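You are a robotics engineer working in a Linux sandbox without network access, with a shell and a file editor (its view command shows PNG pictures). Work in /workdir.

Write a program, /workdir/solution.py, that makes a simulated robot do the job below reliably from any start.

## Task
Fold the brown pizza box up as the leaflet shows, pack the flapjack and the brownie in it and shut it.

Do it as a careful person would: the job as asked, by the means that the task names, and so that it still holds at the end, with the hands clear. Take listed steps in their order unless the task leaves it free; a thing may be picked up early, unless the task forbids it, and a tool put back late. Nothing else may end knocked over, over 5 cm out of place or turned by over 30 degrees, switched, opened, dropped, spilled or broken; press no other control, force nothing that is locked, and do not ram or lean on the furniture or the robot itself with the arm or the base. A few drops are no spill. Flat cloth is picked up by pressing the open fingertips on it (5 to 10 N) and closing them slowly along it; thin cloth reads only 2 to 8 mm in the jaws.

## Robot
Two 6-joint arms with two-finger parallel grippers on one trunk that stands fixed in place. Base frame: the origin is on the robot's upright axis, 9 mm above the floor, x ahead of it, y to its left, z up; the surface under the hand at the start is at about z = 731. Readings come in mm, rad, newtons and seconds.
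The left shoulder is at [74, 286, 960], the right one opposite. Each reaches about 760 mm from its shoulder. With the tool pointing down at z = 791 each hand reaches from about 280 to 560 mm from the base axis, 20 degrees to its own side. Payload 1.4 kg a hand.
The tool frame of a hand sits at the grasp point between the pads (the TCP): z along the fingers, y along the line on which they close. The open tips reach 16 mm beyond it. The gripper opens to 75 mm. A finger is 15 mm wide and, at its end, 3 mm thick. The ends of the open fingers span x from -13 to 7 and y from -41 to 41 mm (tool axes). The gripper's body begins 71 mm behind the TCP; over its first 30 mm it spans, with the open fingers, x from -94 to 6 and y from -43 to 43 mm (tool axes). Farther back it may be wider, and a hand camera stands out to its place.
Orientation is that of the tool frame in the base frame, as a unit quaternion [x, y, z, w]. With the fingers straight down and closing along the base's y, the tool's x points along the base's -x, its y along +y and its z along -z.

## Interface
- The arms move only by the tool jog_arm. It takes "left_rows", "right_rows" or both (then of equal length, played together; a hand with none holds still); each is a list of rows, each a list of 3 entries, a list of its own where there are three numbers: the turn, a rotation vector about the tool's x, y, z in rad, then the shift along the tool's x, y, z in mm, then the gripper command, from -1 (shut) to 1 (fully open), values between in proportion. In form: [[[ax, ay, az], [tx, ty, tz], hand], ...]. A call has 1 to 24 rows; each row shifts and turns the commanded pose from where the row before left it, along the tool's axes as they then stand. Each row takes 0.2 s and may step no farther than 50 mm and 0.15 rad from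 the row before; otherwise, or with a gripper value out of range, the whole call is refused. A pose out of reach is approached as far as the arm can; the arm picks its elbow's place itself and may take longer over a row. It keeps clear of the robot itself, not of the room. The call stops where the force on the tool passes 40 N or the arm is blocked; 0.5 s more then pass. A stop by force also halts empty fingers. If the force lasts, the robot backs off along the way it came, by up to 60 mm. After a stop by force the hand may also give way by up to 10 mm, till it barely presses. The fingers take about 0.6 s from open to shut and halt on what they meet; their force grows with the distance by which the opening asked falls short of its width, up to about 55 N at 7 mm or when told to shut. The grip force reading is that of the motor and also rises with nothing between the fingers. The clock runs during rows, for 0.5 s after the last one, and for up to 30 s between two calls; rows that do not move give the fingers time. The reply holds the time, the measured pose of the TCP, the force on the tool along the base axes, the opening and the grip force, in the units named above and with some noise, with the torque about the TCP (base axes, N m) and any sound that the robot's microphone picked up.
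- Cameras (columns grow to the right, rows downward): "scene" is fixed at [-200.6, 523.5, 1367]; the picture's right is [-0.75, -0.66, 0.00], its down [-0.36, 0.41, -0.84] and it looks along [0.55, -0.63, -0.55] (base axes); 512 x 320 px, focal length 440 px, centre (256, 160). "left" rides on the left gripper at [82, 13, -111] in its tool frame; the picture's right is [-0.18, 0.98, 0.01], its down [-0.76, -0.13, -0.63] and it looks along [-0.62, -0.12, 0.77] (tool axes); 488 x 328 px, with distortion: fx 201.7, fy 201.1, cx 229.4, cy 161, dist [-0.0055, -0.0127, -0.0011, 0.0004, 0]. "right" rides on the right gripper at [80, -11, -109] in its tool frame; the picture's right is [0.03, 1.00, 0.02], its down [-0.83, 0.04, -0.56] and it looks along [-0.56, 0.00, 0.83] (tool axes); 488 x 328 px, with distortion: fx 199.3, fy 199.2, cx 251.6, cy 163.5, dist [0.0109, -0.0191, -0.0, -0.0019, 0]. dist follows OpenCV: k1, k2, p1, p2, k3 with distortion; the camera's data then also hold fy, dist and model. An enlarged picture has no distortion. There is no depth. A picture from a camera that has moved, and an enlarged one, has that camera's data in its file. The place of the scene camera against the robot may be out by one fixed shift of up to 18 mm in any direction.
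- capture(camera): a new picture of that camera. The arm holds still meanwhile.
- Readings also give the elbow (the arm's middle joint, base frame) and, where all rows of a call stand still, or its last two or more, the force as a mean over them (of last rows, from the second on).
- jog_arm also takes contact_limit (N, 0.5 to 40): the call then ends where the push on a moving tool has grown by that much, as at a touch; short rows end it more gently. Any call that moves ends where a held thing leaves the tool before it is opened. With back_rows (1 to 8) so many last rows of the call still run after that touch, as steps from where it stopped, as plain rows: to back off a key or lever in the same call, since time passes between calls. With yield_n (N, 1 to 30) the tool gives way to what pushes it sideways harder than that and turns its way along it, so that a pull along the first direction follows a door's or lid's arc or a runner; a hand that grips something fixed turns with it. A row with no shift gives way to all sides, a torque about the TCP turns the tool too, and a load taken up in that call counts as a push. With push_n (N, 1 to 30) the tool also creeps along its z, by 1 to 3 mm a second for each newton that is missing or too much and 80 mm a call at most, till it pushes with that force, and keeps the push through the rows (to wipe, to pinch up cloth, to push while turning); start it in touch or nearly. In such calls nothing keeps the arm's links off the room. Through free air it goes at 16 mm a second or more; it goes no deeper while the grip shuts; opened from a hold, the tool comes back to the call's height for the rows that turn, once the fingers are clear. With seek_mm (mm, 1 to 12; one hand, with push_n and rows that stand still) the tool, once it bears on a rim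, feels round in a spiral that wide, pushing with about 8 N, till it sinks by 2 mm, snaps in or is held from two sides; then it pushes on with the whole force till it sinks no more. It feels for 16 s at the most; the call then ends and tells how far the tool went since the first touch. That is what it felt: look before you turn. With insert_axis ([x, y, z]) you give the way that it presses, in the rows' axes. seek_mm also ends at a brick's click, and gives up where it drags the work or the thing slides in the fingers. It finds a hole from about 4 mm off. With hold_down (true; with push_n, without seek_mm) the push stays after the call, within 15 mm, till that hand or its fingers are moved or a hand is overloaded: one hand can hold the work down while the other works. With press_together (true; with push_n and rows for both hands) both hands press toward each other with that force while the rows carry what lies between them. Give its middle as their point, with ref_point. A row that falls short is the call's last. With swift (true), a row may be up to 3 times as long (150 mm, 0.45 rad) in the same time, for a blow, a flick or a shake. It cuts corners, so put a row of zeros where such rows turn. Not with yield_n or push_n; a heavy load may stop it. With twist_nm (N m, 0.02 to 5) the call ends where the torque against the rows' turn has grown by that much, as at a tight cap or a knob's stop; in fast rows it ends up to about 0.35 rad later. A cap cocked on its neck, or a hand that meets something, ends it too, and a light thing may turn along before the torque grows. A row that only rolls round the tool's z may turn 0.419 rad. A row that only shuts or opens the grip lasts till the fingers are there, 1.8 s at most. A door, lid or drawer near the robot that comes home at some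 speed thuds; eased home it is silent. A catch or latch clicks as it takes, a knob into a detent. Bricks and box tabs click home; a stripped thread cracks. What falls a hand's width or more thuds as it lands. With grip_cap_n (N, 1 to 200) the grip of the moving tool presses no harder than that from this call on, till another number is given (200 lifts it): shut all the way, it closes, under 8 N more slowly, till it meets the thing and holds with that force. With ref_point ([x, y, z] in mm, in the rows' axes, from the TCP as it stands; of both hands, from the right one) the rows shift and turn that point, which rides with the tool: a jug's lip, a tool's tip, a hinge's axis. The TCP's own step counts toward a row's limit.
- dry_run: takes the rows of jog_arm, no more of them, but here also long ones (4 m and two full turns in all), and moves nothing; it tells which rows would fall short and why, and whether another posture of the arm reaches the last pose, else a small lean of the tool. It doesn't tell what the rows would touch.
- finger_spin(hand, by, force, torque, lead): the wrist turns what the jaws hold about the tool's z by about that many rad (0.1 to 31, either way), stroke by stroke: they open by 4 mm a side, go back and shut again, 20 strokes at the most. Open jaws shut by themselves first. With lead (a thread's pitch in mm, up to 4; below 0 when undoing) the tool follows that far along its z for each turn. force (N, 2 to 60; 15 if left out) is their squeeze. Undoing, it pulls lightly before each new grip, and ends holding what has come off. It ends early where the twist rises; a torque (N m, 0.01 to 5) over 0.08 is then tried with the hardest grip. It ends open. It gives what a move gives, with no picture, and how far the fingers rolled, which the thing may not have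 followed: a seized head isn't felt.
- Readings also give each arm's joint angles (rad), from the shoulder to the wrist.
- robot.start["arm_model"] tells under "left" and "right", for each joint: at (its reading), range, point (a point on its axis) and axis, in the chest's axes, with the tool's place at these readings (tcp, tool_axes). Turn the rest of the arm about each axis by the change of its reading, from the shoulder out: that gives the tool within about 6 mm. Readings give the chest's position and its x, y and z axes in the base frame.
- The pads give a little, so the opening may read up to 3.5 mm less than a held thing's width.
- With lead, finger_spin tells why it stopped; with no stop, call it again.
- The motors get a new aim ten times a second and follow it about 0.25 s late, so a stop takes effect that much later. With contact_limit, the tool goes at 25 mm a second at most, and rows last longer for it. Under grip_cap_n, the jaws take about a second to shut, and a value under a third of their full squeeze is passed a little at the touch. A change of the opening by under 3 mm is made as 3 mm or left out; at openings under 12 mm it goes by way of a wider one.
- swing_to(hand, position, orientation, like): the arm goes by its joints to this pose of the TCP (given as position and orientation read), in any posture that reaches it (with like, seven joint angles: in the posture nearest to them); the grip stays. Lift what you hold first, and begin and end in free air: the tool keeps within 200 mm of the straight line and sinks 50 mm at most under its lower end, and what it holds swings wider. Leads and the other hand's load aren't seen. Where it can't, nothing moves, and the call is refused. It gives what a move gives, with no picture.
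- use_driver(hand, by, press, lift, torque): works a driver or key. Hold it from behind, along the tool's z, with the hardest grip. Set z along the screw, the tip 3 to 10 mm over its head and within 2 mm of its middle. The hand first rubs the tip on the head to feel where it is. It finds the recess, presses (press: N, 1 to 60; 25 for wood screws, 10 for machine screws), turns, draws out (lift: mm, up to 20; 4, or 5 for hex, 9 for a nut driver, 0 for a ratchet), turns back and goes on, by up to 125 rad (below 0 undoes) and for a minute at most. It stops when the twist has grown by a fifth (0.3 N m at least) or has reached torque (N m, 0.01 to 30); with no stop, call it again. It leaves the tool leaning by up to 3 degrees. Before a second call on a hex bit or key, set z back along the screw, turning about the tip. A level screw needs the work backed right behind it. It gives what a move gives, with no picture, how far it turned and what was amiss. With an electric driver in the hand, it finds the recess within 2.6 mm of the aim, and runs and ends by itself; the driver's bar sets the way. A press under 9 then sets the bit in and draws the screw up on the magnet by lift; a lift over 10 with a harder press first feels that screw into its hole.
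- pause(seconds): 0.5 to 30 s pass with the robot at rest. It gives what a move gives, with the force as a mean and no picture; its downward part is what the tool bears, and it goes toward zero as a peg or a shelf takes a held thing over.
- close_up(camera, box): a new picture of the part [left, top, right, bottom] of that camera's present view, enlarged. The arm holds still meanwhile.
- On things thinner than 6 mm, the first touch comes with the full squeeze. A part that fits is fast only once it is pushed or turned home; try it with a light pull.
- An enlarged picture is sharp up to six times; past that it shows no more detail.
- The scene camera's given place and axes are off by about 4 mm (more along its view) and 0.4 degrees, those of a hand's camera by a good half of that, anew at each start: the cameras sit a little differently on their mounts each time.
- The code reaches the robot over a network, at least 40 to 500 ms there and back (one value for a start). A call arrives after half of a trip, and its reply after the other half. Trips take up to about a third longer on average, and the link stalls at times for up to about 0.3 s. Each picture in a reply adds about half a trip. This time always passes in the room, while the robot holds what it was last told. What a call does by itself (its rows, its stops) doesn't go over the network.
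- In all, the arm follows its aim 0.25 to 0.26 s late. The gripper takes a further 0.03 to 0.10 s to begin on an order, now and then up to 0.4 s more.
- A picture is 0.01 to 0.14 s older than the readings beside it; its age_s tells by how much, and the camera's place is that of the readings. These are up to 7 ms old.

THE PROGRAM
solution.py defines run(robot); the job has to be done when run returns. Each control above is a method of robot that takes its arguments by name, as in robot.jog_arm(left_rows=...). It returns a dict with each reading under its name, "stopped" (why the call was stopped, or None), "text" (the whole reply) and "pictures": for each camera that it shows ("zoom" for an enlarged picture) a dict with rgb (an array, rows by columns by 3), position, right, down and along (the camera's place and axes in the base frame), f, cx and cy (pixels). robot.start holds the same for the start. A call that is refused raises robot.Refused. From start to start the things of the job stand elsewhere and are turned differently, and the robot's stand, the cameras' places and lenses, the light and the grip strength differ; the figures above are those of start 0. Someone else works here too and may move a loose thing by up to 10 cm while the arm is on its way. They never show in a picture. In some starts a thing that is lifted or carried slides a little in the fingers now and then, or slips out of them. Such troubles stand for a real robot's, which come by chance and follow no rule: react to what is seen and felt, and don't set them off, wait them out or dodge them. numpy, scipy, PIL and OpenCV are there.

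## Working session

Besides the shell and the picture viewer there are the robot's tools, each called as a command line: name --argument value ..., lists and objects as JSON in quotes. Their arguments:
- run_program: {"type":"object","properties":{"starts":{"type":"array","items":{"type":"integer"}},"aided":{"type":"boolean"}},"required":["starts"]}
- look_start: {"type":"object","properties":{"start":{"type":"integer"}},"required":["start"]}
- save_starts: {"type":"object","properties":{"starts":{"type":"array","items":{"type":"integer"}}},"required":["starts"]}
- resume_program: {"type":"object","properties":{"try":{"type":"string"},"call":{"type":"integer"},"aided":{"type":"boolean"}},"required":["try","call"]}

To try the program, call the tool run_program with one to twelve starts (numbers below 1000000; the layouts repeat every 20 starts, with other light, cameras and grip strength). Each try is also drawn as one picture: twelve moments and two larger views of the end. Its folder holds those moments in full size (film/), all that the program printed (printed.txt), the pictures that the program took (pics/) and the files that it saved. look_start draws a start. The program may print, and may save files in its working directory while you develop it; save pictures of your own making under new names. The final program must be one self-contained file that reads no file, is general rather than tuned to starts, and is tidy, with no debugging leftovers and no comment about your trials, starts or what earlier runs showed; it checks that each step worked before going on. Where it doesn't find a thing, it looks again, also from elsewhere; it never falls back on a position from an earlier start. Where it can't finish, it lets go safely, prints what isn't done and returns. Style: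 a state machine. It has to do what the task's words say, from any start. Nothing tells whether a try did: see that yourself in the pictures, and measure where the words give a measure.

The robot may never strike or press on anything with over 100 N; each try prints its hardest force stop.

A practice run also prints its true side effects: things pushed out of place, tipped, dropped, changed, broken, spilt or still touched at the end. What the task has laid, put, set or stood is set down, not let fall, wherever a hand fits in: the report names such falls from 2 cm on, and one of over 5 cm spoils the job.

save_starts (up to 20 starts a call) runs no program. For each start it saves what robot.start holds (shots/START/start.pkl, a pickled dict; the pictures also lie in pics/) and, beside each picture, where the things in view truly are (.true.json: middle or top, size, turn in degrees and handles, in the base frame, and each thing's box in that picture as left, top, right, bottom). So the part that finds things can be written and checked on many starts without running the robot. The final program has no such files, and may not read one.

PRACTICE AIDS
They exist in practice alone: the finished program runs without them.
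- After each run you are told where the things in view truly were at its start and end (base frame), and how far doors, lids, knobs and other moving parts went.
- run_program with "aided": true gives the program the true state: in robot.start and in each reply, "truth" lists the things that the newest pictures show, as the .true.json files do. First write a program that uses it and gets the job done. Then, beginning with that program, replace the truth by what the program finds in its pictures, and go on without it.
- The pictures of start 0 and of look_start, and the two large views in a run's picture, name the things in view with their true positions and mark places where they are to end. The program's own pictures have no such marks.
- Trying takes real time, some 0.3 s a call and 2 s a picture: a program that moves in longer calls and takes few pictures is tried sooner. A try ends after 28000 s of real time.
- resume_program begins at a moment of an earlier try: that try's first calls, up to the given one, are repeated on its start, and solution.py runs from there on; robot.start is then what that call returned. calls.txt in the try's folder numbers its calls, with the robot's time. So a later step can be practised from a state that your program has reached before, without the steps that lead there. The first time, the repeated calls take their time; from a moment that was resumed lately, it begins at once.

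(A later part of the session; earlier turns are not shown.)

View /workdir/my/t.png

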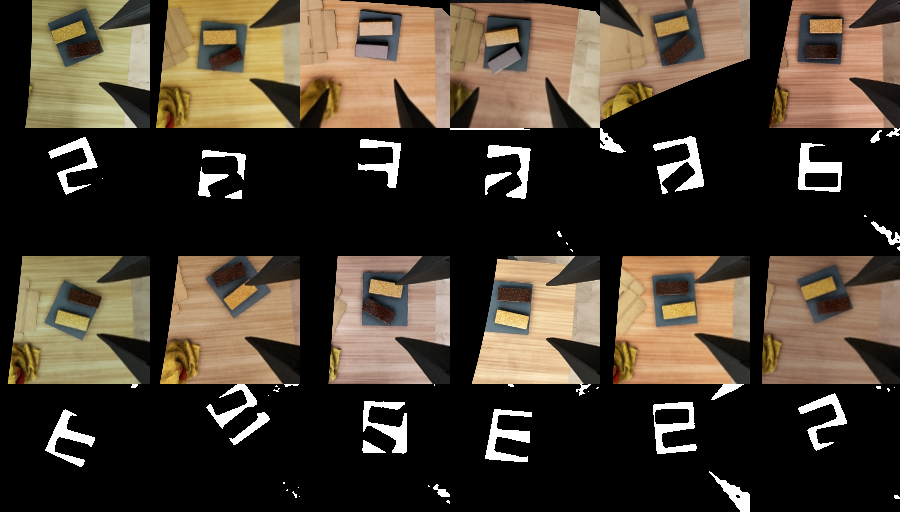

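```bash
cd /workdir && ls && wc -l dev/*.py dev/head.txt
```

```text
__pycache__
build.py
ck.py
d.sh
dev
ed.py
feas.py
mock.py
my
old
pics
runs
shots
show.py
solution.py
start0
   156 dev/arm.py
    93 dev/belief.py
    90 dev/box.py
    60 dev/clear.py
   117 dev/dbg.py
   492 dev/fold.py
   212 dev/job.py
   138 dev/kin.py
   229 dev/look.py
    95 dev/pack.py
   304 dev/rig.py
   303 dev/see.py
    20 dev/truth.py
    14 dev/viz.py
     6 dev/head.txt
  2329 total
```

```bash
cd /workdir && cat dev/job.py dev/pack.py
```

```text
from fold import *  #DEV
from pack import *  #DEV
from collections import Counter
from functools import partial

MOST_TURNS = 16
MOST_MOVES = 4

# Where the box's floor (x, y, yaw) leaves the hands most room for each kind of work, and what is far from there.
FLAT_SPOT, WALLS_SPOT, LID_SPOT = (350, -170, 0), (378, -160, 0.05), (372, -80, 0.09)
FAR = np.array([15, 50, 0.1])

# For each panel that is bent over: where along it a hand may work, and where the other one may hold.
GRIPS = {
    "side+": ((-30, -55), [(-45, 60)]),
    "side-": ((-30, -55), [(25, 60), (0, 75)]),
    "wing+": ((25, 0), [(-45, -195), (-45, -175)]),
    "wing-": ((25, 0, -20), [(35, -180), (15, -170)]),
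    "flap": ((0, 25), [(-35, -200), (-35, -185)]),
}


class Job:
    """The state machine. A state goes by what was last measured: it gives True if its step is done, and otherwise
    makes one stroke toward that and measures again."""

    def __init__(self, robot):
        self.rig = Rig(robot)
        self.nearest, self.strokes, self.choices = None, Counter(), {}
        self.state, self.turns, self.upset = 0, 0, False

    STATES = (
        ("survey", "find the box and the board"),
        ("sides", "fold up the sides"),
        ("ears", "fold in the ears"),
        ("front_wall", "fold up the front wall"),
        ("inner_wall", "roll in the inner wall and lock its tabs"),
        ("lid_edges", "fold up the lid's wings and flap"),
        ("back_wall", "fold up the back wall"),
        ("pack", "pack the flapjack and the brownie"),
        ("shut", "shut the lid"),
    )

    def run(self):
        while self.state < len(self.STATES) and self.turns < MOST_TURNS:
            self.turns += 1
            turn_begins(self)  #DEV
            try:
                if self.upset:
                    self.recover()
                if getattr(self, self.STATES[self.state][0])():
                    self.state, self.turns = self.state + 1, 0
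                    stage_done(self)  #DEV
            except (Trouble, self.rig.robot.Refused) as trouble:
                troubled(trouble)  #DEV
                print("While trying to %s: %s" % (self.STATES[self.state][1], trouble))
                self.upset = True
        self.finish()

    def recover(self):
        for arm in self.rig.arms:
            self.rig.back_out(arm)
        if self.state:
            inspect(self.rig, self.rig.right)
        self.upset = False

    def finish(self):
        for move, arm in product((self.rig.back_out, self.rig.park)[not self.upset:], self.rig.arms):
            try:
                move(arm)
            except (Trouble, self.rig.robot.Refused) as trouble:
                print("While clearing the hands: %s" % trouble)
        undone = [words for _, words in self.STATES[self.state:]]
        print("Not done: %s." % "; ".join(undone) if undone else "The box is folded, packed and shut.")

    # Helpers of the states

    def roomier_place(self, stroke, slide, spot):
        """A place near the spot with clearly more room for a stroke, if that is needed and the box can get there.
        Its floor never comes much nearer to the table's edge than the blank lay."""
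        rig, here = self.rig, self.rig.places[-1]
        best, least, tried = None, rig.rehearse(stroke, here) - 3, [here]
        yaws = np.radians(np.arange(-24, 17, 4)) if slide is carry_box else here[2:]
        places = np.array(list(product(range(300, 421, 10), range(-260, -39, 20), yaws)))
        for place in places[np.linalg.norm((places - spot) / FAR, axis=1).argsort()]:
            if least < (2 if best is None else 3) or len(tried) > 30:
                break
            new = np.linalg.norm((place - tried) / FAR, axis=1).min() > 0.9
            if new and place[0] > self.nearest + 55 and rig.can_slide(place):
                tried.append(place)
                lack = rig.rehearse(stroke, place)
                if lack < least and rig.rehearse(partial(slide, rig, place), here) < 8:
                    best, least = place, lack
        if len(tried) > 1: debug("! place", stroke.func.__name__, place_of(rig.box()).round(), None if best is None else best * [1, 1, 57.3], round(least, 1), len(tried))  #DEV
        return best

    def work(self, spot, looker, stroke, *arguments):
        """Makes a stroke and measures what it did. Where the hands lack room for it, the box is moved instead."""
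        rig, kind, stroke = self.rig, (stroke, *arguments[:1]), partial(stroke, self.rig, *arguments)
        rig.chosen = self.choices.setdefault(kind, Counter())
        slide = carry_box if rig.angles["side+"] > 60 else drag_box
        place = self.roomier_place(stroke, slide, spot) if self.strokes["move", self.state] < MOST_MOVES else None
        if place is None:
            self.strokes[kind] += 1
            stroke()
        else:
            self.strokes["move", self.state] += 1
            slide(rig, place)
        inspect(rig, looker if place is None else rig.right)

    def pry(self, spot, name, to_angle):
        self.work(spot, self.rig.right, pry_up, name, to_angle)

    def stands(self, spot, name, least, angles, dwells):
        """Gives whether a panel rests at least this steeply, and else bends it, farther and longer each time."""
        rig, bends = self.rig, self.strokes[bend_over, name]
        if rig.angles[name] >= least - 2 * np.clip(bends - 1, 0, 4):
            return True
        if rig.angles[name] < 10:
            self.pry(spot, name, 42)
        else:
            nth = min(bends, len(angles) - 1) if rig.angles[name] > 0.6 * least else 0
            self.work(spot, rig.right, bend_over, name, *GRIPS[name], angles[nth], dwells[nth])
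        return False

    # States

    def survey(self):
        rig = self.rig
        find_box(rig)
        calibrate(rig, rig.right)
        calibrate(rig, rig.left)
        rig.things = find_things(rig)
        self.nearest = apply(rig.box(), [(-SIDE_END, v, 0) for v in (-EAR_V, EAR_V)])[:, 0].min()
        return True

    def sides(self):
        rig, here = self.rig, self.rig.places[-1]
        if rig.gaps_at(here).get("cloth", np.inf) < -4 and rig.angles["side+"] < 10 and self.turns < 4:
            drag_box(rig, here - 42 * rig.box()[:3, 0])
            inspect(rig, rig.right)
            return False
        return all(self.stands(spot, name, 76, (147, 150), (60, 150))
                   for spot, name in ((FLAT_SPOT, "side+"), (WALLS_SPOT, "side-")))

    def ears(self):
        rig = self.rig
        for name in ("back ear+", "back ear-", "front ear+", "front ear-"):
            if rig.angles[name] < 66:
                arm = rig.right if "back" in name else rig.left
                self.work(WALLS_SPOT, arm, tuck_ear, name, arm, min(146 + 7 * self.strokes[tuck_ear, name], 160))
                return False
        return True

    def front_wall(self):
        rig = self.rig
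        if rig.angles["front"] > 38:
            return True
        if Stance(rig, "front").on_edge(front_shape(rig), 0)[1] < 10:
            self.pry(WALLS_SPOT, "inner", 52)
        else:
            self.work(WALLS_SPOT, rig.left, raise_front)
        return False

    def inner_wall(self):
        rig = self.rig
        if rig.angles["front"] > 72 and sum(front_shape(rig)) > 230:
            rig.lock(LOCKED)
            return True
        if sum(front_shape(rig)[1:]) > 80:
            self.work(LID_SPOT, rig.left, unroll_front)
            return False
        if not (self.ears() and self.front_wall()):
            return False
        for name in ("side+", "side-"):
            if rig.angles[name] < 78 and self.strokes[straighten, name] <= self.strokes[roll_and_lock,]:
                self.work(LID_SPOT, rig.right, straighten, name)
                return False
        self.work(LID_SPOT, rig.left, roll_and_lock)
        return False

    def lid_edges(self):
        return (all(self.stands(LID_SPOT, name, 88, (163, 168), (10, 60)) for name in ("wing+", "wing-"))
                and self.stands(LID_SPOT, "flap", 50, (120, 132, 144), (0, 0, 0)))

    def back_wall(self):
        rig = self.rig
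        if rig.angles["back"] > 22:
            return True
        self.work(LID_SPOT, rig.left, lift_lid if lid_end(rig)[1] < 30 else raise_back)
        return False

    def pack(self):
        rig = self.rig
        bars = find_bars(rig)
        loose = [bar for bar in bars if not any(lies_in(rig, bar, slot) for slot in SLOTS)]
        if not loose:
            return True
        free = next(slot for slot in SLOTS if not any(lies_in(rig, bar, slot) for bar in bars))
        self.work(LID_SPOT, rig.left, pack_bar, free, loose[0])
        return False

    def shut(self):
        rig = self.rig
        if rig.angles["back"] > 78 and abs(rig.angles["back"] + rig.angles["lid"] - 182) < 6:
            return True
        self.work(LID_SPOT, rig.left, shut_lid)
        return False


def run(robot):
    Job(robot).run()
from look import *  #DEV

SLOTS = (33.0, -33.0)       # where the bars' middles go, across the box
SOFT_GRIP = 4.0


def find_bars(rig):
    """Frames of the top faces of both bars."""
    arm, board, bars = rig.left, rig.things["board"], []

    def resting(x, y, yaw):
        on_board = block_gap(np.array([[x, y, TABLE]]), board) < 0
        return lying(x, y, yaw, TABLE + BAR[2] + (BOARD if on_board else CARD))

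    box, middle = rig.box()[:2, 3], board.pose[:2, 3]
    spots = [middle, box + (0, 20), (box + middle) / 2] + [middle + polar(120, way) for way in (0, 180, 90, -90)]
    for picture in overviews(rig, arm, spots, 300):
        camera = arm.pose() @ arm.lens
        x, y, _ = apply(arm.pose(), arm.lens[:3, 3] + 300 * SIGHT)
        record(rig, picture, camera, x, y, board, kind='bars')  #DEV
        places = search(picture, camera, BAR_RIM + (TABLE + 27) * UP, x + np.arange(-140, 141, 4.0),
                        y + np.arange(-160, 161, 4.0), np.radians(np.arange(0, 180, 4.0)), 16)
        for top, score in sorted((fit_bar(picture, camera, resting(*place)) for place in places), key=lambda fit: -fit[1]):
            apart = all(np.abs(apply(inverse(bar), top[:3, 3])[:2] / BAR[:2]).max() > 0.8 for bar in bars)
            if score > 0.62 and apart:
                debug('bar', top[:3, 3], round(score, 2), bar_error(rig, top))  #DEV
                bars.append(top)
        if len(bars) >= 2:
            return bars[:2]
    raise Trouble("%s not to be seen" % ("one bar is" if bars else "the bars are"))


def lies_in(rig, bar, slot):
    u, v, _ = np.abs(apply(inverse(rig.box()) @ bar, BAR_CORNERS) - (slot, -2, 0)).max(0)
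    return u < BAR[1] / 2 + 8 and v < BAR[0] / 2 + 9


def bar_way(bar, end, tilt, lift=0.0, opening=None, step=14):
    """The fingertips on both sides of a bar's middle, a little above its foot."""
    R = turn([0, 0, end * np.pi]) @ turn([0, np.radians(tilt), 0]) @ DOWNWARD
    return Way(bar @ frame(R, (lift + 6 - BAR[2]) * UP - R @ (TIP - [3, 0, 0])), opening, step=step,
               touch=("board", "cloth"))


def pack_bar(rig, slot, bar):
    """Takes a bar gently by its sides and sets it down in the box."""
    arm = rig.left

    def goal(turned):
        return rig.box() @ lying(slot, -2, (turned + 0.5) * np.pi, CARD + BAR[2])

    def over(top, end, tilt, opening=None):
        return bar_way(top, end, tilt, TABLE + 94 - top[2, 3], opening)

    def plan(option):
        tilt, end, turned = option
        tops = (bar, blend(bar, goal(turned), 0.5), goal(turned))
        return [over(top, end, tilt, 62) for top in tops] + [bar_way(top, end, tilt, 0, 62) for top in tops[::2]]

    def set_down(top):
        rig.go(arm, over(top, end, tilt), bar_way(top, end, tilt, 12))
        rig.trim(arm, 1.5)
        rig.go(arm, bar_way(top, end, tilt, -1.5, step=3))
        arm.holding = False
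        rig.go(arm, bar_way(top, end, tilt, -1.5, 62, 50), rest=4)
        rig.lift_off(arm)

    tilt, end, turned = rig.choose(arm, plan, list(product((0, 12, -12, 24, -24), (0, 1), (0, 1))))
    rig.hover(arm, bar_way(bar, end, tilt, 0, FULL_OPEN), 80)
    picture = take_picture(rig, arm)
    record(rig, picture, arm.pose() @ arm.lens, bar, kind='bar')  #DEV
    bar, score = fit_bar(picture, arm.pose() @ arm.lens, bar)
    debug('near bar', round(score, 2), bar_error(rig, bar))  #DEV
    if score < 0.5:
        raise Trouble("the bar is no longer there")
    rig.go(arm, bar_way(bar, end, tilt, 22, 68))
    rig.trim(arm, 1.5)
    rig.go(arm, bar_way(bar, end, tilt, 0, step=4))
    rig.trim(arm, 1.5)
    rig.go(arm, bar_way(bar, end, tilt, 0, 0, 50), rest=5, grip_cap_n=SOFT_GRIP)
    tell(rig, 'grip', arm)  #DEV
    if abs(arm.width - BAR[1]) > 7:
        raise Trouble("the fingers have missed the bar")
    arm.holding = True
    try:
        rig.go(arm, bar_way(bar, end, tilt, 8, step=4), over(bar, end, tilt))
        set_down(goal(turned))
    except Trouble:
        rig.wait(2)
        if abs(arm.width - BAR[1]) < 7:
            rig.lift_off(arm, 72)
            set_down(bar)
        raise
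    finally:
        arm.holding = False
```

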